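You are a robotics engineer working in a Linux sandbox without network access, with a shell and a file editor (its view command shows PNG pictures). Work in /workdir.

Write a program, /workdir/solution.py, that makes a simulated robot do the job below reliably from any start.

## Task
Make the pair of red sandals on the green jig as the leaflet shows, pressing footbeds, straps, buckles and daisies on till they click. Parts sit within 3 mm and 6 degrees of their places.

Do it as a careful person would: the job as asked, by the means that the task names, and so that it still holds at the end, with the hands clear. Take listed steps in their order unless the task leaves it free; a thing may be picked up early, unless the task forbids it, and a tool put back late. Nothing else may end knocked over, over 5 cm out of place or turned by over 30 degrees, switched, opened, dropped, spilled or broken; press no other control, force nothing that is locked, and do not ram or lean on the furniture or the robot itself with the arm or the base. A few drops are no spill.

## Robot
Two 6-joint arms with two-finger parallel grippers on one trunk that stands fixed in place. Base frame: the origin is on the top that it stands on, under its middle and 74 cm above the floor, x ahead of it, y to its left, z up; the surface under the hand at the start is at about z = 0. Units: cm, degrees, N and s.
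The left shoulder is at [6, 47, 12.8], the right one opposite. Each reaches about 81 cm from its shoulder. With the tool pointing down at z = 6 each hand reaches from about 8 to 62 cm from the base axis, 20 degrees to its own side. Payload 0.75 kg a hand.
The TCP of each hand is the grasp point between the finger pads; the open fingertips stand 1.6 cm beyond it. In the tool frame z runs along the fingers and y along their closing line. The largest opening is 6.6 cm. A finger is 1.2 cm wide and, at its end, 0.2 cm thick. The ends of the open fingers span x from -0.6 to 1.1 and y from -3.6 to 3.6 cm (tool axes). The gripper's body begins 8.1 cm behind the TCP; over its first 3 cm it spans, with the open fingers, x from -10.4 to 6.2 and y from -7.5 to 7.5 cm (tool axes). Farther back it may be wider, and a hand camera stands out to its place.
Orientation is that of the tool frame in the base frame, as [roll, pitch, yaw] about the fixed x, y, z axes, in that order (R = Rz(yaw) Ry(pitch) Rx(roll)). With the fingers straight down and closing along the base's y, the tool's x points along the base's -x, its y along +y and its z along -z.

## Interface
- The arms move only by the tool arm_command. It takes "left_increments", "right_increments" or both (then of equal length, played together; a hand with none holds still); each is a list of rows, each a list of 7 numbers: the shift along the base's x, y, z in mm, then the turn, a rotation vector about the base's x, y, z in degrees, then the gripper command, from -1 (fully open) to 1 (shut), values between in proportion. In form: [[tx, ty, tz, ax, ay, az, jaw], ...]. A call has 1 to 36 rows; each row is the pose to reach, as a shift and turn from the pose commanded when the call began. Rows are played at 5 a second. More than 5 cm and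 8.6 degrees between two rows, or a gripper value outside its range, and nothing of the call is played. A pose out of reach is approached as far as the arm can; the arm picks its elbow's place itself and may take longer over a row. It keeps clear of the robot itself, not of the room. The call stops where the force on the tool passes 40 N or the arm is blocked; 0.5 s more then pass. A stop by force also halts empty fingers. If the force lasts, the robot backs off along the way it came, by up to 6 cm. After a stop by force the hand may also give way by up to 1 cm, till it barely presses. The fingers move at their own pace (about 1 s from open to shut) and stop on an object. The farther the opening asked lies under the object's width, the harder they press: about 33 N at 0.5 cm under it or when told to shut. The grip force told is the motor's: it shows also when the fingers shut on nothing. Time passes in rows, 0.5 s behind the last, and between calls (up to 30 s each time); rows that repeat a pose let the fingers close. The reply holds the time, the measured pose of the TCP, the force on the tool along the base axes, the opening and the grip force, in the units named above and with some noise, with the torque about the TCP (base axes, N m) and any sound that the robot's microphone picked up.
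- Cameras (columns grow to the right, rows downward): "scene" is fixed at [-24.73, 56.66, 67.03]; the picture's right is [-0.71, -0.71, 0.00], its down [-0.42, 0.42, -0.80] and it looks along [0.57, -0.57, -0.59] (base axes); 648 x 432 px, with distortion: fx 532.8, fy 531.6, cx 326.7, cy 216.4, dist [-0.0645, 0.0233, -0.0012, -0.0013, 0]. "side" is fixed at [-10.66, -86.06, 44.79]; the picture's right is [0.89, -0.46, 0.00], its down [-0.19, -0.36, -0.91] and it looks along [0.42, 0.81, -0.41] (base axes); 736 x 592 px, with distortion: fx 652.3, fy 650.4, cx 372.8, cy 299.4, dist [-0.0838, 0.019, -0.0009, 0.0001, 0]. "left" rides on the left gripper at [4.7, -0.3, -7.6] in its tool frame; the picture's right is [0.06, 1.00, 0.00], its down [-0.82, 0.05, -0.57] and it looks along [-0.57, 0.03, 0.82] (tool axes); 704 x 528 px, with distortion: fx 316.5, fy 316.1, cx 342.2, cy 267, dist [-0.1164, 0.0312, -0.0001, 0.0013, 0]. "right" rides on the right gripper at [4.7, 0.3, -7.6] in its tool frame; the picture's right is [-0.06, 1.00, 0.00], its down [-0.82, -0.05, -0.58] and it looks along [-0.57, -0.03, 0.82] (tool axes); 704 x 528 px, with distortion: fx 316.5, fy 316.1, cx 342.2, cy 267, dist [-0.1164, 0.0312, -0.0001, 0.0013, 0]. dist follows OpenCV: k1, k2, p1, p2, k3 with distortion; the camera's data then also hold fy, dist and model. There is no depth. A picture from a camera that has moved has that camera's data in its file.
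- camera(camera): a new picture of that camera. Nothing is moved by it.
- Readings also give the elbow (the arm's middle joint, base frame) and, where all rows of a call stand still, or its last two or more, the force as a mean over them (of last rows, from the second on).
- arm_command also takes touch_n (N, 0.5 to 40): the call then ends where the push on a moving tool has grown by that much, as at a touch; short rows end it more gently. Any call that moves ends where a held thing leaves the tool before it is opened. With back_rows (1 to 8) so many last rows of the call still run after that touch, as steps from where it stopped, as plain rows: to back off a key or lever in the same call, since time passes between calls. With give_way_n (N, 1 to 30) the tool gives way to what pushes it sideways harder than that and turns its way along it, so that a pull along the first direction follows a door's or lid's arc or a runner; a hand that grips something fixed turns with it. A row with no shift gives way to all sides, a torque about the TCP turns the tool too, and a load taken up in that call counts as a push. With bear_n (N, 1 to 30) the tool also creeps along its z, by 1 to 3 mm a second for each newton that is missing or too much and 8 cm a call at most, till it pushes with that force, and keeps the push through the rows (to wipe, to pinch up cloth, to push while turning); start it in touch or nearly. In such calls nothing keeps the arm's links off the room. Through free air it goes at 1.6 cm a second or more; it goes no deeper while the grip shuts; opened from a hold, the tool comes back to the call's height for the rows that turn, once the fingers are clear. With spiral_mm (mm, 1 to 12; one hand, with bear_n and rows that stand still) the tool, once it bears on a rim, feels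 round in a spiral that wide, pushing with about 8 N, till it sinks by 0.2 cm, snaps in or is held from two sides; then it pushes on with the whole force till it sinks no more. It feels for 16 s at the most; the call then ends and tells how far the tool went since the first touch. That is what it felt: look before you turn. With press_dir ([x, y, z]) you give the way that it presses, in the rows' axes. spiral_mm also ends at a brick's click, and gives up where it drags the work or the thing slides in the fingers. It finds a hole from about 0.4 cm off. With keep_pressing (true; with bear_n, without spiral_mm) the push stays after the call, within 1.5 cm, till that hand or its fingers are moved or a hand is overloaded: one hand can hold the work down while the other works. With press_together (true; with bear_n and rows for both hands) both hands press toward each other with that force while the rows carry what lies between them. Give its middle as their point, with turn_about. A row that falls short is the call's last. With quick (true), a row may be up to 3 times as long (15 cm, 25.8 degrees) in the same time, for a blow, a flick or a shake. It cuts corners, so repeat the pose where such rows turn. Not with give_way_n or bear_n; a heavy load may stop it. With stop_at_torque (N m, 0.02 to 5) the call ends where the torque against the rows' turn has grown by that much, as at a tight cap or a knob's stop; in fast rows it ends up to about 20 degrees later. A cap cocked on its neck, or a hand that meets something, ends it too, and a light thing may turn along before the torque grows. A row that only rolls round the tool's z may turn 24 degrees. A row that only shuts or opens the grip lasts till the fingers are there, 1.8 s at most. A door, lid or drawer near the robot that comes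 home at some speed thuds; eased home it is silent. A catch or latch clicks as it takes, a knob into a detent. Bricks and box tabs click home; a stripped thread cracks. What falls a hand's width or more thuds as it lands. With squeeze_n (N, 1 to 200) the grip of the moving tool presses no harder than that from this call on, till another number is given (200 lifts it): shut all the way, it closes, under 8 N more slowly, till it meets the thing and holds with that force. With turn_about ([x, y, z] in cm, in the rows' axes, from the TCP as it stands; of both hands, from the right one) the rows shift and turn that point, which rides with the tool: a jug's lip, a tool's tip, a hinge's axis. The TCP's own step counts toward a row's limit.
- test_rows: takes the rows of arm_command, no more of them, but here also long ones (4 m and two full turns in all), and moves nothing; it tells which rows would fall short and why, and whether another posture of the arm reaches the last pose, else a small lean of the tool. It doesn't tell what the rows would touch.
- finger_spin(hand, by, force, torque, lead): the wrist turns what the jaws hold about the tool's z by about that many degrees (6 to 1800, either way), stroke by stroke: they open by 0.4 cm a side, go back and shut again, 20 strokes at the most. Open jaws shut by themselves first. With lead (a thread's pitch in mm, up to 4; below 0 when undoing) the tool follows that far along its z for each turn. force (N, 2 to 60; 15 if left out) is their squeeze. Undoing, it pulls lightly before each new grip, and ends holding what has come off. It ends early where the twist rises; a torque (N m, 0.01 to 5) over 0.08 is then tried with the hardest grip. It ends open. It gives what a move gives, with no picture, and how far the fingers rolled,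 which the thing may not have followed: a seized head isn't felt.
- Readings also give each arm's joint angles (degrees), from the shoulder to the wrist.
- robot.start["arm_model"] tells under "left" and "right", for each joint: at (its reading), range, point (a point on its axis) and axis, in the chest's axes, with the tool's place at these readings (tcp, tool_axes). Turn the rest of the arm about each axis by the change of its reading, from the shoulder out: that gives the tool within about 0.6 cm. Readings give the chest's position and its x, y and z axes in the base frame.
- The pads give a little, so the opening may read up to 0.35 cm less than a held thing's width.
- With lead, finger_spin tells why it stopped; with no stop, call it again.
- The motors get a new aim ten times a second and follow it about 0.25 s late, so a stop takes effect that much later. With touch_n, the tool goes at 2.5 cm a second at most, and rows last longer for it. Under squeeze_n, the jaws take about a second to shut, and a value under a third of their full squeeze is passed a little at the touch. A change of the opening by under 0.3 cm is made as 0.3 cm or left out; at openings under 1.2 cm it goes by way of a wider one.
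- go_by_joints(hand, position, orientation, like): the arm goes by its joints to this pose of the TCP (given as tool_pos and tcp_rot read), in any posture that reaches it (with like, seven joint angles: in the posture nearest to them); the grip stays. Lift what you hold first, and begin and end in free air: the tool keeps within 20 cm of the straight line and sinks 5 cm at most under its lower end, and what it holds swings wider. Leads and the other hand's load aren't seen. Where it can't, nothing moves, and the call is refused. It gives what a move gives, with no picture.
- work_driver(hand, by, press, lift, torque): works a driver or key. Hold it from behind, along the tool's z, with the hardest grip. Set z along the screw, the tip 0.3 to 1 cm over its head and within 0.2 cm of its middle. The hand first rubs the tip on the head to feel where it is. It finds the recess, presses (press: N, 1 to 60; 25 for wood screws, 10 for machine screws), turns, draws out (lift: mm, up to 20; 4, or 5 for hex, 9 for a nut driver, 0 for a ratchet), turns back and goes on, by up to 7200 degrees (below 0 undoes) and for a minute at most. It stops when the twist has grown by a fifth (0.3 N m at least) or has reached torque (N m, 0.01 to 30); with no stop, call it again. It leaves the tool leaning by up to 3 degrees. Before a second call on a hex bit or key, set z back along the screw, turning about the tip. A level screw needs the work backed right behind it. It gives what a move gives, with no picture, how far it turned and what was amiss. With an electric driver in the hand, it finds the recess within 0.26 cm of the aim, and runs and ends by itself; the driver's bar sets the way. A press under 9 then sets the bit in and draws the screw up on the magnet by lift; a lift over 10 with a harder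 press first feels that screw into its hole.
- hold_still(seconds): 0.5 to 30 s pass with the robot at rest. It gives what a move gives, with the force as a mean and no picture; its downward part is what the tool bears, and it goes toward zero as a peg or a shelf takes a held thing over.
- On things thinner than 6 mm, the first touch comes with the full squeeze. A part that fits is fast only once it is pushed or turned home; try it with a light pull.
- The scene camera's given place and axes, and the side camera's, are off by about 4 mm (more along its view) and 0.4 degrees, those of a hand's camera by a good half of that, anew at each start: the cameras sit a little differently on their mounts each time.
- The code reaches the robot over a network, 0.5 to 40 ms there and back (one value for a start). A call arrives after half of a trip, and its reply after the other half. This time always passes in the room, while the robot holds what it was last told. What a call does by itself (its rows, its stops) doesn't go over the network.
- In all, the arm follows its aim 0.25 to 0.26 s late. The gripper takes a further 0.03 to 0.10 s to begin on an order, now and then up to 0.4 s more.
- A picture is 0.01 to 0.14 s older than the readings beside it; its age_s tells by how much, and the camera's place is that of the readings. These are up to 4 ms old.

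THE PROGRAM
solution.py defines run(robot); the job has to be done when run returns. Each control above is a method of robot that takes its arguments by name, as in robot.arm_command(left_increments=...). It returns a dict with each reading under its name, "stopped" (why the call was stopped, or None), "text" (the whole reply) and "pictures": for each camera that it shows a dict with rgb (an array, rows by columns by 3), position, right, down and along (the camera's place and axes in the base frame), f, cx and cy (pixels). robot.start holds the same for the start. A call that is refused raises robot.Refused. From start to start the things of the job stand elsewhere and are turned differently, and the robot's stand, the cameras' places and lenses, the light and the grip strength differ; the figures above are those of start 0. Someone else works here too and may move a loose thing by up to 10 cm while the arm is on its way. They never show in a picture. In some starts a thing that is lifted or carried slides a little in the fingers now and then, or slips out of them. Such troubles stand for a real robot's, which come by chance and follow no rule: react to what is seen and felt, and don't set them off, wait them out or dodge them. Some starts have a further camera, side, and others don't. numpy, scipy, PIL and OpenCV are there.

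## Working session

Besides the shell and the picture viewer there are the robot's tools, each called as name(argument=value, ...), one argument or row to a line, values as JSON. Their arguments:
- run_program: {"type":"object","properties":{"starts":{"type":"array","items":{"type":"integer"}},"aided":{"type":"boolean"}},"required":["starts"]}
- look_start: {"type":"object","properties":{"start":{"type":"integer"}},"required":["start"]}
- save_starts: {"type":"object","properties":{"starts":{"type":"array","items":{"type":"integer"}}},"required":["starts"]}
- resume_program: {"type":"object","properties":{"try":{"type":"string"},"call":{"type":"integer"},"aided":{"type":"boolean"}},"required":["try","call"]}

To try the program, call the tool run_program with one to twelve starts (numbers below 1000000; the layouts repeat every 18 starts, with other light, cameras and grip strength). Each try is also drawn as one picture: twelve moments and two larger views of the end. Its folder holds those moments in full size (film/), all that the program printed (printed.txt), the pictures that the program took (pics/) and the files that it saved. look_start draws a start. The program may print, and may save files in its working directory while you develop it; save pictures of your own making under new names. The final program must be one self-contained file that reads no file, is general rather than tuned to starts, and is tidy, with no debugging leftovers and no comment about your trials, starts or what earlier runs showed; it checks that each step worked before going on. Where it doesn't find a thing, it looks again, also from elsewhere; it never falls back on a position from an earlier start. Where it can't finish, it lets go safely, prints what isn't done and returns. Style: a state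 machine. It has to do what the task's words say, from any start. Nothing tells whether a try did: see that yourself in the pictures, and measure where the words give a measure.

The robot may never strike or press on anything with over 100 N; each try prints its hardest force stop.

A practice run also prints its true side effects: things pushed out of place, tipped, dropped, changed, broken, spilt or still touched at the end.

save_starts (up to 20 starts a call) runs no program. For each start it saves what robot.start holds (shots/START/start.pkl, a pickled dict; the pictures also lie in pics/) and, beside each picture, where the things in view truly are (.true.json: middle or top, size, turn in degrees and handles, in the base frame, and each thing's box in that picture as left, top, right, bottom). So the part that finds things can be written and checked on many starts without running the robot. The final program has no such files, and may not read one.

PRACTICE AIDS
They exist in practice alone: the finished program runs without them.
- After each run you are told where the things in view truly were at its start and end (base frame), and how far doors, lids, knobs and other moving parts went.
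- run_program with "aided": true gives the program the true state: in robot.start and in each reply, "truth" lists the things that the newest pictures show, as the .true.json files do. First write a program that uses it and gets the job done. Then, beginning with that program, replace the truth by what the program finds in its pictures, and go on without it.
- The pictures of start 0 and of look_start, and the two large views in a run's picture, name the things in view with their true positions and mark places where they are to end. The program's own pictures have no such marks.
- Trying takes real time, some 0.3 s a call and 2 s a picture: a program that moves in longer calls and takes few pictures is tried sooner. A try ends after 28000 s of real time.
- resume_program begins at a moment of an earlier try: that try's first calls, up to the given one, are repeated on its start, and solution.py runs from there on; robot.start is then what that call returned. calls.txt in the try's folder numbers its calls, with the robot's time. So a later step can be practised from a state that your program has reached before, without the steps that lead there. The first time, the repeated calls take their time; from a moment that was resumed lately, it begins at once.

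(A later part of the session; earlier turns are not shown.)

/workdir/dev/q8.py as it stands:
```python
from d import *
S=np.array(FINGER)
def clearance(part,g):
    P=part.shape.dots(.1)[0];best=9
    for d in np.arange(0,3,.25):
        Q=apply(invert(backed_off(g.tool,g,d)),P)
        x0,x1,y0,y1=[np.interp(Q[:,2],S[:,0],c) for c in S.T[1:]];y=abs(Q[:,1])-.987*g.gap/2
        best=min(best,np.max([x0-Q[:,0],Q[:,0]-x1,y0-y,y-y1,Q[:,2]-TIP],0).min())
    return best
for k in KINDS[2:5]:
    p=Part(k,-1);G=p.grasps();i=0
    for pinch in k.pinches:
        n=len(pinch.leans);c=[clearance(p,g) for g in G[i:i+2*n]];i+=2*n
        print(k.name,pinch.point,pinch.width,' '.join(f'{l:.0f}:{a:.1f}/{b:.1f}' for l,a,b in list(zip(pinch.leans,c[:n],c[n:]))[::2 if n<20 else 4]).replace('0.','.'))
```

View /workdir/start0/pics/000_scene.png

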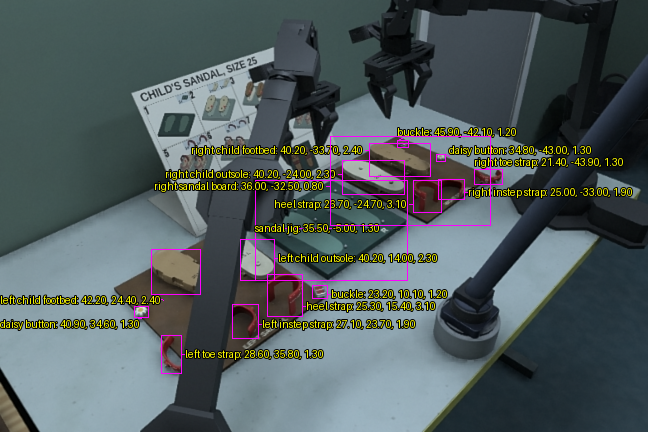

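```bash
cd /workdir && ls runs/019_start190 | grep -v '^ck' ; tail -5 runs/019_start190/calls.txt | cut -c1-200; cat runs/019_start190/printed.txt | tail; cd dev && python q8.py | cut -c1-260; cat sol.py ../build.py
```

```text
calls.txt
film
film.png
log.txt
pics
printed.txt
solution.py
912 1386.6 s camera
913 1386.8 s test_rows
914 1392.1 s arm_command
915 1393.4 s arm_command
916 1393.4 s camera
left daisy: no free way
left daisy: no free way
left daisy: no free way
left daisy: no free way
left daisy: no free way
left daisy: no free way
left daisy: no free way
left daisy: no free way
left daisy: no free way
Not done: left daisy, right daisy
heel strap (0, 1.4, 3.5) 5.2 -172:.6/.6 -142:.6/.6 -112:.6/.6 -82:.6/.6 -52:.6/.6 -22:.6/.6 8:.6/.6 38:.6/.6 68:.6/.6 98:.6/.6 128:.6/.6 158:.6/.6
heel strap (0, -2.03, 3.8) 0.4 -172:.3/.3 -142:-.3/-.3 -112:-.6/-.6 -82:-.6/-.6 -52:-.6/-.6 -22:.1/.1 8:.3/.3 38:-.0/-.0 68:-.6/-.6 98:-.6/-.6 128:-.6/-.6 158:-.2/-.2
heel strap (-2.4, 1.5, 3.8) 0.4 -172:.6/.6 -142:-1.3/.5 -112:-1.0/.5 -82:-.8/.6 -52:-.4/.5 -22:.5/.5 8:.6/.6 38:.5/.5 68:.5/-.7 98:.6/-.8 128:.5/-1.2 158:.5/-.7
heel strap (2.4, 1.5, 3.8) 0.4 -172:.6/.6 -142:-1.3/.5 -112:-1.0/.6 -82:-.8/.6 -52:-.4/.5 -22:.5/.5 8:.6/.6 38:.5/.4 68:.5/-.7 98:.6/-.8 128:.5/-1.2 158:.5/-.7
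instep strap (0, 0, 1.7) 5.4 -172:.5/.5 -142:.5/.5 -112:.5/.5 -82:.5/.5 -52:.5/.5 -22:.5/.5 8:.5/.5 38:.5/.5 68:.5/.5 98:.5/.5 128:.5/.5 158:.5/.5
instep strap (-0.29, 0, 4.2) 2.2 -38:.6/.6 -22:.6/.6 -8:.6/.6 8:.6/.6 22:.6/.6 38:.6/.6
instep strap (2.535, 0, 1.1) 0.4 -120:.6/.6 -105:.6/.6 -90:.6/.6 -75:.5/.5 -60:.5/.5 68:.5/.5 82:.6/.6 98:.6/.6 112:.6/.6
instep strap (-2.535, 0, 1.1) 0.4 -120:.5/.5 -105:.5/.5 -90:.5/.5 -75:.5/.4 -60:.4/.3 68:.3/.4 82:.4/.5 98:.5/.5 112:.5/.5
instep strap (2.2, 0, 3.3) 0.4 -120:.2/.2 -105:.3/.4 -90:.4/.3 -75:.4/.1 -60:.1/-.2 68:-.2/.1 82:.1/.4 98:.3/.4 112:.3/.3
instep strap (-2, 0, 3.1) 0.4 -120:.2/-.1 -105:.4/.1 -90:.4/.3 -75:.3/.3 -60:.1/.1 68:.2/.1 82:.3/.3 98:.3/.4 112:.1/.4
toe strap (0, 0, 1.5) 6.4 -172:.1/.1 -142:.1/.1 -112:.1/.1 -82:.1/.1 -52:.1/.1 -22:.1/.1 8:.1/.1 38:.1/.1 68:.1/.1 98:.1/.1 128:.1/.1 158:.1/.1
toe strap (0, 0, 3.3) 1.6 -38:.6/.6 -22:.6/.6 -8:.6/.6 8:.6/.6 22:.6/.6 38:.6/.6
toe strap (3.02, 0, 1) 0.4 -120:.5/.5 -105:.5/.5 -90:.5/.5 -75:.5/.5 -60:.4/.3 68:.3/.4 82:.5/.5 98:.5/.5 112:.5/.5
toe strap (-3.02, 0, 1) 0.4 -120:.4/.4 -105:.4/.4 -90:.4/.4 -75:.4/.3 -60:.2/.1 68:.1/.2 82:.3/.4 98:.4/.5 112:.5/.5
toe strap (1.7, 0, 3.3) 0.4 -120:-.1/-.2 -105:.1/.1 -90:.3/.2 -75:.4/.3 -60:.4/.3 68:.3/.3 82:.3/.3 98:.2/.3 112:.1/.1
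toe strap (-1.6, 0, 3) 0.4 -120:.4/.2 -105:.4/.3 -90:.4/.3 -75:.4/.3 -60:.3/.3 68:.3/.3 82:.3/.3 98:.3/.3 112:.2/.3
"""Makes the pair of sandals on the jig, in the order of the leaflet.

The hand cameras are calibrated on the fingers, the jig and the boards; every
part is found by fitting its mesh to the edges in the pictures.  A state machine
then looks, plans, picks, carries, seats and checks one part after the other.
Units are cm, degrees and N; poses are 4 x 4 matrices.
"""
import copy
import functools
import itertools
from dataclasses import dataclass, replace

import cv2
import numpy as np
from numpy.linalg import inv as invert
from scipy import ndimage
from scipy.interpolate import CubicSpline
from scipy.spatial.transform import Rotation


# ---------------------------------------------------------------- geometry

def turn(axis, degrees):
    """Rotation matrices about the x, y or z axis (0, 1, 2)."""
    angle = np.radians(degrees)
    out = np.zeros(np.shape(angle) + (3, 3))
    i, j = (axis + 1) % 3, (axis + 2) % 3
    out[..., axis, axis] = 1
    out[..., i, i] = out[..., j, j] = np.cos(angle)
    out[..., j, i] = np.sin(angle)
    out[..., i, j] = -np.sin(angle)
    return out


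def pose(rotation=np.eye(3), at=(0, 0, 0)):
    shape = np.broadcast_shapes(np.shape(rotation)[:-2], np.shape(at)[:-1])
    out = np.zeros(shape + (4, 4))
    out[..., :3, :3], out[..., :3, 3], out[..., 3, 3] = rotation, at, 1
    return out


def shift(x=0., y=0., z=0.):
    return pose(at=(x, y, z))


def level_pose(x, y, z, yaw):
    return pose(turn(2, yaw), np.stack(np.broadcast_arrays(x, y, z), -1))


def apply(frame, points):
    """Points (n, 3) carried by one pose or by a stack of poses."""
    return points @ np.swapaxes(frame[..., :3, :3], -1, -2) + frame[..., None, :3, 3]


def from_twist(twist):
    """Pose from a shift and a rotation vector in radians."""
    twist = np.asarray(twist, float)
    return pose(Rotation.from_rotvec(twist[..., 3:]).as_matrix(), twist[..., :3])


def to_twist(frame):
    return np.concatenate([frame[..., :3, 3], Rotation.from_matrix(frame[..., :3, :3]).as_rotvec()], -1)


def apart(a, b):
    """Distance and angle between two poses."""
    twist = to_twist(invert(a) @ b)
    return np.linalg.norm(twist[..., :3], axis=-1), np.degrees(np.linalg.norm(twist[..., 3:], axis=-1))


def between(a, b, shares):
    """Poses on the straight way from a to b."""
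    return a @ from_twist(np.multiply.outer(shares, to_twist(invert(a) @ b)))


def yaw_of(frame):
    return np.degrees(np.arctan2(frame[..., 1, 0], frame[..., 0, 0]))


def tilt_of(frame):
    return np.degrees(np.arccos(np.clip(frame[..., 2, 2], -1, 1)))


def unit(vectors):
    return vectors / (np.linalg.norm(vectors, axis=-1, keepdims=True) + 1e-12)


def ramp(x, zero, one):
    return np.clip((x - zero) / (one - zero), 0, 1)


def spread(shift_cm, turn_degrees):
    """Standard deviations of a twist; either part may be given by axis."""
    return np.r_[np.broadcast_to(shift_cm, 3), np.radians(np.broadcast_to(turn_degrees, 3))]


def down(yaw=0., pitch=0.):
    """Tool rotation with the fingers down, leaning by pitch away from the camera."""
    return turn(2, yaw) @ turn(1, -np.asarray(pitch, float)) @ np.diag([-1., 1., -1.])


# ---------------------------------------------------------------- shapes
# Left parts; x runs across the foot, y from heel to toe, z up from the underside.

RED, TAN, CREAM, GREEN, MINT, BROWN, WHITE, STEEL, YELLOW, BLACK, TABLE = range(11)
SOLE = [(-.04, -8.32), (1.53, -7.66), (2.32, -5.81), (2.45, -2.93), (2.59, -.86), (3, 1.89), (3.1, 4.46),
        (2.44, 7.18), (.66, 8.37), (-1.55, 7.5), (-2.87, 5.22), (-3.17, 2.57), (-2.9, .07), (-2.58, -3.21),
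        (-2.39, -5.91), (-1.64, -7.65)]
PINS = [(1.61, -8.23), (3.49, 1.87), (2.94, 7.29), (-2.94, 6.3), (-3.58, 1.91), (-1.68, -8.23)]
PEGS = [(.06, -5.23), (.06, 3.55)]
NOTCHES = [(-5.15, -3.88, 2.16, -2.24), (-1.63, .64, 2.23, -2.44), (2.79, 4.47, 2.84, -2.77)]
FOOTPRINT = np.array([-5.48, .27, 1.7])
BOARD_TOP = .8


class Shape:
    """A mesh made of closed solids, each given as corners, triangles and colour."""

    def __init__(self, solids):
        self.solids = solids
        starts = np.cumsum([0] + [len(corners) for corners, _, _ in solids])
        self.corners = np.vstack([corners for corners, _, _ in solids])
        self.faces = np.vstack([faces + start for start, (_, faces, _) in zip(starts, solids)])
        self.colours = np.concatenate([[colour] * len(faces) for _, faces, colour in solids])
        a, b, c = np.swapaxes(self.corners[self.faces], 0, 1)
        self.areas = np.linalg.norm(np.cross(b - a, c - a), axis=1) / 2
        self.normals = unit(np.cross(b - a, c - a))
        halves = self.faces[:, [0, 1, 1, 2, 2, 0]].reshape(-1, 2)
        order = np.lexsort((halves.max(1), halves.min(1)))
        self.edges, self.edge_faces = halves[order[::2]], order.reshape(-1, 2) // 3
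        low, high = self.corners.min(0), self.corners.max(0)
        self.middle, self.radius = (low + high) / 2, np.linalg.norm(self.corners - (low + high) / 2, axis=1).max()

    def mirrored(self):
        return Shape([(corners * [-1, 1, 1], faces[:, ::-1], colour) for corners, faces, colour in self.solids])

    def squashed(self, share):
        return Shape([(corners * [share, 1, 1], faces, colour) for corners, faces, colour in self.solids])

    @functools.lru_cache(maxsize=None)
    def dots(self, gap):
        """Points about a gap apart all over the surface, with their faces."""
        count = int(self.areas.sum() / gap ** 2)
        steps = np.arange(count) + .5
        faces = np.searchsorted(np.cumsum(self.areas), steps * gap ** 2)
        along, across = np.sqrt(steps * .7548777 % 1)[:, None], (steps * .5698403 % 1)[:, None]
        a, b, c = np.swapaxes(self.corners[self.faces[faces]], 0, 1)
        return a + along * (b - a + across * (c - b)), faces


def cross2(a, b):
    return a[..., 0] * b[..., 1] - a[..., 1] * b[..., 0]


def triangulate(outline):
    """Triangles that fill a counter-clockwise outline, by clipping ears."""
    left, triangles = list(range(len(outline))), []
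    while len(left) > 3:
        points = outline[left]
        before, after = np.roll(points, 1, 0), np.roll(points, -1, 0)
        for k in np.argsort(np.linalg.norm(before - after, axis=1)):
            a, b, c = before[k], points[k], after[k]
            inside = np.min([cross2(q - p, points - p) for p, q in ((a, b), (b, c), (c, a))], axis=0) > 1e-9
            if cross2(b - a, c - b) > 1e-9 and not inside.any():
                break
        triangles.append([left[k - 1], left[k], left[(k + 1) % len(left)]])
        left.pop(k)
    return np.array(triangles + [left])


def loft(rings, colour, cap=None):
    """A solid through rings that run counter-clockwise as seen from the last one."""
    rings = np.asarray(rings, float)
    count, size = rings.shape[:2]
    a = np.arange((count - 1) * size)
    b = a - a % size + (a + 1) % size
    cap = np.array([[0, k, k + 1] for k in range(1, size - 1)]) if cap is None else cap
    faces = np.vstack([np.c_[a, b, b + size], np.c_[a, b + size, a + size], cap[:, ::-1], cap + (count - 1) * size])
    return rings.reshape(-1, 3), faces, colour


def raised(outline, z):
    return np.c_[outline, np.broadcast_to(z, len(outline))]


def slab(outline, bottom, top, colour):
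    return loft([raised(outline, bottom), raised(outline, top)], colour, triangulate(outline))


def spindle(centre, profile, colour, sides=12):
    circle = turn(2, np.arange(sides) * 360 / sides)[:, :2, 0]
    return loft([raised(centre + radius * circle, z) for radius, z in profile], colour)


def oblong(half_x, half_y, radius=.02, steps=2):
    signs = np.repeat([(1, 1), (-1, 1), (-1, -1), (1, -1)], steps, axis=0)
    angles = np.add.outer(np.arange(4) * 90, np.linspace(0, 90, steps)).ravel()
    return signs * [half_x - radius, half_y - radius] + radius * turn(2, angles)[:, :2, 0]


def outward(path):
    along = unit(np.gradient(path, axis=0))
    return np.c_[along[:, 1], -along[:, 0]]


def sole_outline(grow=0., count=64):
    curve = CubicSpline(np.arange(len(SOLE) + 1), SOLE + SOLE[:1], bc_type='periodic')
    path = curve(np.arange(-1, count + 1) * len(SOLE) / count)
    return (path + grow * outward(path))[1:-1]


def band(path, sections):
    """Rings round a flat path; a section lies along the path's normal and across its plane."""
    return np.concatenate([path[:, None] + sections[..., :1] * outward(path)[:, None], sections[..., 1:]], -1)


def make_jig():
    top = FOOTPRINT[2]
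    left = Shape([slab(sole_outline() + FOOTPRINT[:2], top - .01, top + .01, MINT)]
                 + [spindle(pin + FOOTPRINT[:2], [(.2, top), (.2, 2.3), (.06, 2.5)], STEEL, 6) for pin in PINS])
    return Shape([slab(oblong(11.5, 10.75, .1), 0, top, GREEN)] + left.solids + left.mirrored().solids)


def make_board():
    rails = [slab(oblong(3, .35) + place, BOARD_TOP, 1.5, TAN) for place in itertools.product((8.6, -1.15), (0, 9.2))]
    return Shape([slab(oblong(12.5, 14), 0, BOARD_TOP, BROWN)] + rails)


def make_outsole():
    pegs = [spindle(peg, [(.36, .8), (.36, 1.4), (.28, 1.5)], CREAM) for peg in PEGS]
    return Shape([slab(sole_outline(.09), 0, .91, CREAM)] + pegs)


def make_footbed():
    outline = sole_outline(-.05, 256)
    tip = outline[:, 1].argmax()
    sides = []
    for side, (sign, rim) in enumerate(((1, outline[:tip + 1]), (-1, outline[:tip - 1:-1]))):
        rim = rim[sign * rim[:, 0] > .66 * (rim[:, 1] < 0) - 9 * (rim[:, 1] >= 0)]
        length = np.r_[0, np.cumsum(np.linalg.norm(np.diff(rim, axis=0), axis=1))]
        ends = np.reshape([-9, *np.array(NOTCHES)[:, :2].ravel(), 9], (4, 2))
        points = [(sign * .66, -7.97)]
        for k, count in enumerate((7, 3, 3, 9)):
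            at = np.linspace(*np.interp(ends[k], rim[:, 1], length), count)
            points += zip(np.interp(at, length, rim[:, 0]), np.interp(at, length, rim[:, 1]))
            points += [(notch[2 + side], y) for notch in NOTCHES[k:k + 1] for y in notch[:2]]
        sides.append(np.array(points))
    notched = np.vstack([sides[0], sides[1][-2::-1]])
    return Shape([slab(sole_outline(-.05), 0, .85, TAN), slab(notched, .85, 1.75, TAN)])


def make_heel_strap():
    half = np.array([(2.4, 1.08), (2.19, -.46), (1.58, -1.37), (.78, -1.87)])
    knots = np.vstack([half * [-1, 1], (0, -2.03), half[::-1]])
    length = np.r_[0, np.cumsum(np.linalg.norm(np.diff(knots, axis=0), axis=1))]
    bow = CubicSpline(length, knots, bc_type=((1, [0, -1]), (1, [0, 1])))(np.linspace(0, length[-1], 21))
    path = np.vstack([(-2.4, 2.2), bow, (2.4, 2.2)])
    section = oblong(.19, .825, .17, 3) + (0, 3.775)
    solids = [loft(band(path, np.tile(section, (len(path), 1, 1)))[:, ::-1], RED)]
    for place, size, tip in (((2.4, 1.6), (.19, .6), (.5, .8)), ((-2.4, 1.6), (.19, .6), (.5, .8)),
                             ((0, -2.03), (.6, .19), (.8, .5))):
        leg = oblong(*size)
        solids.append(loft([raised(leg * tip + place, 0), raised(leg + place, .21), raised(leg + place, 3.25)], RED))
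    return Shape(solids)


def make_arch(half_span, spring, radii, half_width, slant, boss_top):
    """A strap over the foot: straight legs up to the spring, then a bow with these radii."""
    angles = np.linspace(0, 180, 23)
    radius = CubicSpline(np.linspace(0, 180, 11), [half_span, *radii, half_span], bc_type='clamped')(angles)
    bow = radius[:, None] * turn(2, angles)[:, :2, 0] + (0, spring)
    path = np.vstack([(half_span, 0), (half_span, .3), bow, (-half_span, .3), (-half_span, 0)])
    sections = np.tile(oblong(.18, half_width, .14, 3), (len(path), 1, 1))
    sections[[0, -1]] *= (.9, 1 - .18 / half_width)
    rings = band(path, sections)[..., [0, 2, 1]]
    rings[..., 2] -= slant * rings[..., 1] * ramp(path[:, 1:], spring, path[:, 1].max())
    stud = [(r, boss_top + z) for r, z in ((.15, -.1), (.21, .27), (.17, .4), (.06, .48))]
    return Shape([loft(rings, RED), spindle((STUD_X, 0), [(.64, boss_top - .5), (.64, boss_top)], RED, 14),
                  spindle((STUD_X, 0), stud, STEEL, 10)])


def make_buckle():
    rings = [raised(oblong(1.2 - inset, .95 - inset, .4 - inset, 4), z)
             for inset, z in ((.17, 0), (0, .17), (0, .63), (.15, .78))]
    return Shape([loft(rings, STEEL)] + [slab(oblong(.38, .6, .1) + (x, 0), .77, .79, RED) for x in (-.49, .49)])


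def make_daisy():
    angles = np.add.outer(np.arange(8) * 45, [-22.5, -12, -5, 5, 12]).ravel()
    petals = np.tile([.68, .87, .99, .99, .87], 8)[:, None] * turn(2, angles)[:, :2, 0]
    return Shape([slab(petals, 0, .72, WHITE), spindle((0, 0), [(.4, .7), (.4, .8), (.24, .87), (.05, .9)], YELLOW)])
< truncated lines 330-1538 >
...3] - point))

    def look(self):
        """A picture of the working hand, which also improves the calibration."""
        view = self.hand.view()
        view.hide_fingers(FINGER, self.hand.opening)
        self.follow_load(view)
        self.bench.learn_from(view)
        self.follow_load(view)
        return view

    def follow_load(self, view):
        if self.in_hand is not None:
            self.part.pose = view.tool @ self.in_hand

    def look_round(self, point, distance, headings, pitch):
        """Pictures of a point, from headings counted from the arm's own direction to it."""
        self.take_turn(self.nearest_hand(point))
        self.hand.grip = FULL_OPENING
        ahead = np.degrees(np.arctan2(*(point - self.hand.shoulder[:3, 3])[1::-1]))
        views = []
        for heading in headings:
            self.travel(self.hand.viewpoints(point, distance, ahead + heading, pitch))
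            views.append(self.look())
        return views

    def sweep(self, hand, take_picture):
        """Pictures of the hand's half of the table; each sweep looks from other sides."""
        self.take_turn(hand)
        hand.grip, views = FULL_OPENING, []
        for x, y, distance, heading, pitch in SURVEY:
            self.travel(hand.viewpoints(np.array([x, y * hand.side, 1]), distance,
                                        heading * hand.side + 25 * (self.setbacks % 3) * (-1) ** self.setbacks, pitch))
            views.append(take_picture())
        return views

    def measure_load(self):
        """Looks how the part sits in the fingers, where it may have slid or swung."""
        if abs(self.hand.opening - self.step.grasp.width) > (1.2 if self.part.kind.soft else .33):
            raise Setback('it is not properly between the fingers', self.recover)
        view, part = self.look(), self.part
        shape = part.shape.squashed(min(1, self.hand.opening / self.step.grasp.width)) if part.kind.soft else part.shape
        others = [body for body in self.bench.bodies if body is not part]
        pads = view.tool @ shift(PAD_MIDDLE, 0, TIP - .4)
        fits = []
        for swing, slide in [(0, 0), *itertools.product((0, -12, 12, -25, 25, -40, 40, -55, 55), (0, .5))]:
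            guess = pads @ pose(turn(1, swing), (0, 0, slide)) @ invert(pads) @ part.pose
            fit = fit_edges([Body(shape, guess)], [view], others, pads, IN_HAND * (2.5 if fits else 1),
                            (14, 9, 5, 3, 2), min(4., 2 * shape.radius))
            fits.append((fit.share - .04 * bool(fits), fit.carry @ guess))
            if fits[0][0] > .72:
                break
        share, seen = max(fits, key=lambda fit: fit[0])
        self.load_share = share, len(fits)
        if share < .42:
            raise Setback('it is not seen in the fingers', self.recover)
        part.pose, self.in_hand = seen, invert(view.tool) @ seen
        return view

    def load_has_shifted(self):
        distance, angle = apart(invert(self.in_hand), self.step.grasp.tool)
        return distance > .6 or angle > 7

    def choose_step(self, planner):
        """Takes the planner's best step that keeps the robot clear of itself."""
        for _ in range(40):
            step = planner.first_step()
            if step is None:
                break
            self.take_turn(step.hand)
            barred = [self.in_hand is None and not self.can_reach(self.part.pose, step.grasp),
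                      not self.can_reach(step.goal, step.grasp)]
            if not any(barred):
                self.step = step
                return True
            planner.rule_out(barred)
        return False

    def can_reach(self, place, grasp):
        tool = place @ grasp.tool
        path = self.hand.detour(backed_off(tool, grasp, STAND_OFF), (1, 1))[::-6][::-1]
        return self.hand.can_follow(np.vstack([path, self.hand.linkage.joints(tool)]))

    def planner(self, under_way=None):
        return Planner(self.part, self.bench.seat_of(self.part), self.hands, self.bench.room(self.part), under_way)

    def release(self):
        self.part.pose, self.in_hand = self.hand.tool @ self.in_hand, None
        self.hand.set_grip(self.step.grasp.gap)
        self.hand.slide(backed_off(self.hand.tool, self.step.grasp, STAND_OFF), .7)

    def press_until_snap(self, contact):
        """Presses harder and harder; gives up where the tool stays too high or sinks too far."""
        hand, before = self.hand, 0
        for force in PRESSES:
            hand.push(contact, np.r_[np.linspace(before, force, 2), force, force])
            height, before = hand.tool[2, 3] - contact[2, 3], force
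            if hand.snapped or hand.force[2] > MOST_FORCE or height < -.7 or (height > .45 and force > 10):
                break
        hand.push(contact, np.array([before / 2, 0, 0, 0]))

    # ---- states

    def survey(self):
        """Calibrates both arms on the jig and the boards, and finds the parts."""
        self.bench = Bench(self.hands)
        for hand in self.hands:
            hand.recover_aim()
        self.hand = self.hand or self.hands[1]
        views = {hand: self.sweep(hand, hand.view) for hand in self.hands}
        for hand in self.hands:
            hand.learn_camera(views[hand])
            if not self.bench.find_landmarks(hand, views[hand]):
                raise Setback('the jig or a board is not found', self.survey)
        for reaches in ((10, 6, 3), (4, 2)):
            self.bench.recalibrate(sum(views.values(), []), reaches)
        for part in self.bench.parts:
            self.bench.find(part, views[self.hands[part.side < 0]], self.bench.half(part.side))
        return self.choose

    def choose(self):
        """The next part in the leaflet's order."""
        self.part = next((part for part in self.bench.parts if part.on_jig is None), None)
        self.setbacks = 0
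        if self.part is None:
            return self.finish
        return self.search if self.part.pose is None else self.examine

    def examine(self):
        """Measures from close by how the part lies."""
        self.last_place = self.part.middle
        self.views = self.look_round(self.last_place, 14 + self.part.shape.radius, (55, -55), 12)
        if not self.bench.find(self.part, self.views, self.last_place[:2, None] + (-4, 4)):
            raise Setback('it is not where it was', self.search_near)
        return self.plan

    def search_near(self):
        views = self.look_round(self.last_place * (1, 1, 0), 30, (-100, -30, 30, 100), -5)
        found = self.bench.find(self.part, views, self.last_place[:2, None] + (-14, 14))
        return self.examine if found else self.search

    def search(self):
        for side in (self.part.side, -self.part.side):
            if self.bench.find(self.part, self.sweep(self.hands[side < 0], self.look), self.bench.half(side, 6)):
                return self.examine
        self.setbacks += 2
        raise Setback('it is not found', self.search)

    def plan(self):
        if not self.choose_step(self.planner()):
            raise Setback('no way to take it', self.examine)
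        return self.approach

    def approach(self):
        """Goes to stand before the part, and checks that it is still there."""
        grasp, part = self.step.grasp, self.part
        self.hand.grip = grasp.gap
        self.travel([backed_off(part.pose @ grasp.tool, grasp, STAND_OFF)])
        view, planned = self.look(), part.pose
        check = self.bench.refine(part, [view], (10, 6, 3, 2), (.12, 2))
        distance, angle = apart(planned, part.pose)
        self.approach_check = check.share, check.count, distance, angle
        part.pose = planned
        if check.count > 20 and (check.share < .35 or distance > .5 or angle > 10):
            raise Setback('it has been moved', self.examine)
        self.bench.measure(part, self.views + [view, view])
        return self.pick

    def pick(self):
        hand, grasp, part = self.hand, self.step.grasp, self.part
        for distance, speed, tolerance in ((2, 1, .12), (0, .4, .1)):
            goal = backed_off(part.pose @ grasp.tool, grasp, distance)
            hand.slide(goal, speed)
            hand.settle(goal, tolerance)
        self.in_hand = invert(hand.tool) @ part.pose
        hand.set_grip(0, 7, squeeze_n=10 if part.kind.soft else 200)
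        hand.slide(shift(z=STAND_OFF) @ hand.tool, .8)
        self.measure_load()
        self.tries = 0
        return self.carry

    def carry(self):
        """Brings the part above its goal; a part that has shifted in the fingers may need another goal."""
        if self.load_has_shifted() or self.tries >= len(NUDGES):
            self.step.grasp = replace(self.step.grasp, tool=invert(self.in_hand))
            planner = self.planner(self.step)
            if self.tries:
                planner.bar_seats()
            if not self.choose_step(planner):
                raise Setback('no place for it as it is held', self.recover)
            self.tries = 0
        self.travel([shift(z=STAND_OFF) @ self.step.goal @ invert(self.in_hand)])
        view = self.measure_load()
        if self.load_has_shifted():
            raise Setback('it has shifted in the fingers', self.carry)
        if self.step.seats and self.part.kind is not OUTSOLE:
            self.bench.fit_sandal(self.part.side, [view], .06)
        return self.seat if self.step.seats else self.set_down

    def set_down(self):
        goal = self.step.goal @ invert(self.in_hand)
        self.hand.slide(shift(z=.8) @ goal)
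        self.hand.slide(goal, .25)
        self.hand.settle(goal, .08)
        self.release()
        return self.examine

    def seat(self):
        """Lines the part up just above its seat, lowers it and presses it on."""
        hand, part = self.hand, self.part
        hover = shift(z=part.kind.lead_in + .35)
        hand.slide(hover @ self.seat_pose() @ invert(self.in_hand), .7)
        view = self.measure_load()
        if part.kind is not OUTSOLE:
            self.bench.fit_sandal(part.side, [view], .06)
        contact = self.seat_pose() @ invert(self.in_hand)
        contact[:2, 3] += contact[:2, :2] @ NUDGES[self.tries]
        hand.slide(hover @ contact, .3)
        hand.settle(hover @ contact)
        hand.snapped = False
        hand.slide(contact, .2)
        if part.kind.soft:
            hand.push(contact, np.array([2, 2, 2, 0, 0]))
            is_home = hand.tool[2, 3] - contact[2, 3] < .4
        else:
            self.press_until_snap(contact)
            is_home = hand.snapped
        if is_home:
            self.release()
            return self.press if part.kind is FOOTBED and not hand.snapped else self.inspect
        self.tries += 1
        hand.slide(shift(z=STAND_OFF) @ hand.tool, .5)
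        self.measure_load()
        return self.carry

    def seat_pose(self):
        """The part's seat as last measured, in the symmetric turn that was planned."""
        seat, fold = self.bench.seat_of(self.part), 360 / self.part.kind.folds
        return seat @ pose(turn(2, fold * round(yaw_of(invert(seat) @ self.step.goal) / fold)))

    def press(self):
        """The footbed is too soft to be pressed on by its sides, so the shut fingertips press its top."""
        hand, part = self.hand, self.part
        self.bench.refine(part, [self.look()], (10, 6, 3, 2), (.2, 3))
        distance, angle = apart(self.seat_pose(), part.pose)
        if distance > .5 or angle > 4:
            raise Setback('it does not lie on its pegs', self.examine)
        hand.set_grip(0, 6, squeeze_n=200)
        rotation = hand.tool[:3, :3]
        for y in (-.8, *np.array(PEGS)[:, 1]):
            contact = pose(rotation, apply(self.seat_pose(), np.array([[0, y, 1.8]]))[0]) @ shift(-PAD_MIDDLE, 0, -TIP)
            hand.slide(shift(z=1.5) @ contact)
            hand.slide(contact, .25)
            self.press_until_snap(contact)
            hand.slide(shift(z=1.5) @ contact)
            if hand.snapped:
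                break
        hand.slide(shift(z=STAND_OFF) @ contact)
        if not hand.snapped:
            raise Setback('it has not clicked', self.examine)
        return self.inspect

    def inspect(self):
        """Checks that the part sits in its place, and measures the sandal anew."""
        part, seat = self.part, self.seat_pose()
        part.pose = seat
        views = self.look_round(part.middle, 12 + part.shape.radius, (55, -55), 10)
        fit = self.bench.refine(part, views)
        self.inspected = fit.share, invert(seat) @ part.pose
        distance, angle = apart(seat, part.pose)
        if fit.share < .4 or distance > (.26 if part.kind is OUTSOLE else .5) or angle > 25 / part.shape.radius:
            raise Setback('it does not sit in its place', self.examine)
        part.pose = seat
        part.on_jig = invert(self.bench.jig.pose) @ seat
        self.bench.fit_sandal(part.side, views, .3)
        return self.choose

    def recover(self):
        """After a stop: gets clear, and lays down whatever is still held."""
        hand = self.hand
        hand.slide(shift(z=3) @ hand.tool, .7)
        hand.recover_aim()
        if self.part is None:
            return self.survey
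        if self.in_hand is not None and hand.opening > .12:
            self.part.pose = hand.tool @ self.in_hand
            return self.lay_down
        if self.in_hand is not None:
            self.part.pose, self.in_hand = hand.tool @ self.in_hand, None
            self.last_place, self.part.pose = self.part.middle, None
            return self.search_near
        return self.search if self.part.pose is None else self.examine

    def lay_down(self):
        """Lowers a badly held part onto a free spot until it touches, and lets go."""
        hand, part = self.hand, self.part
        spots = sorted(free_spots(part, self.bench.room(part), [hand]),
                       key=lambda spot: np.linalg.norm(spot - part.middle))
        goals = []
        for spot in spots:
            for tool in hand.upright_poses():
                corners = apply(tool @ self.in_hand, part.shape.corners)
                under = np.r_[corners[:, :2].mean(0), min(corners[:, 2].min(), tool[2, 3] - TIP - .1)]
                goals.append(shift(*spot - under + (0, 0, 3)) @ tool)
        self.travel(goals)
        hand.slide(shift(z=-2.9) @ hand.tool, .25)
        self.release()
        return self.examine

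    def finish(self):
        self.park()

    def give_up(self):
        self.hand.recover_aim()
        if self.in_hand is not None:
            self.lay_down()
        self.park()


def run(robot):
    Job(robot).run()
import glob,sys
def text(extra=(),upto=None):
    files=sorted(glob.glob('/workdir/src/*.py'))
    return '\n\n\n'.join(open(f).read().strip('\n') for f in files+list(extra))+'\n'
if __name__=='__main__':
    open('/workdir/dev/sol.py','w').write(text())
    open('/workdir/solution.py','w').write(text(sys.argv[1:]))
```

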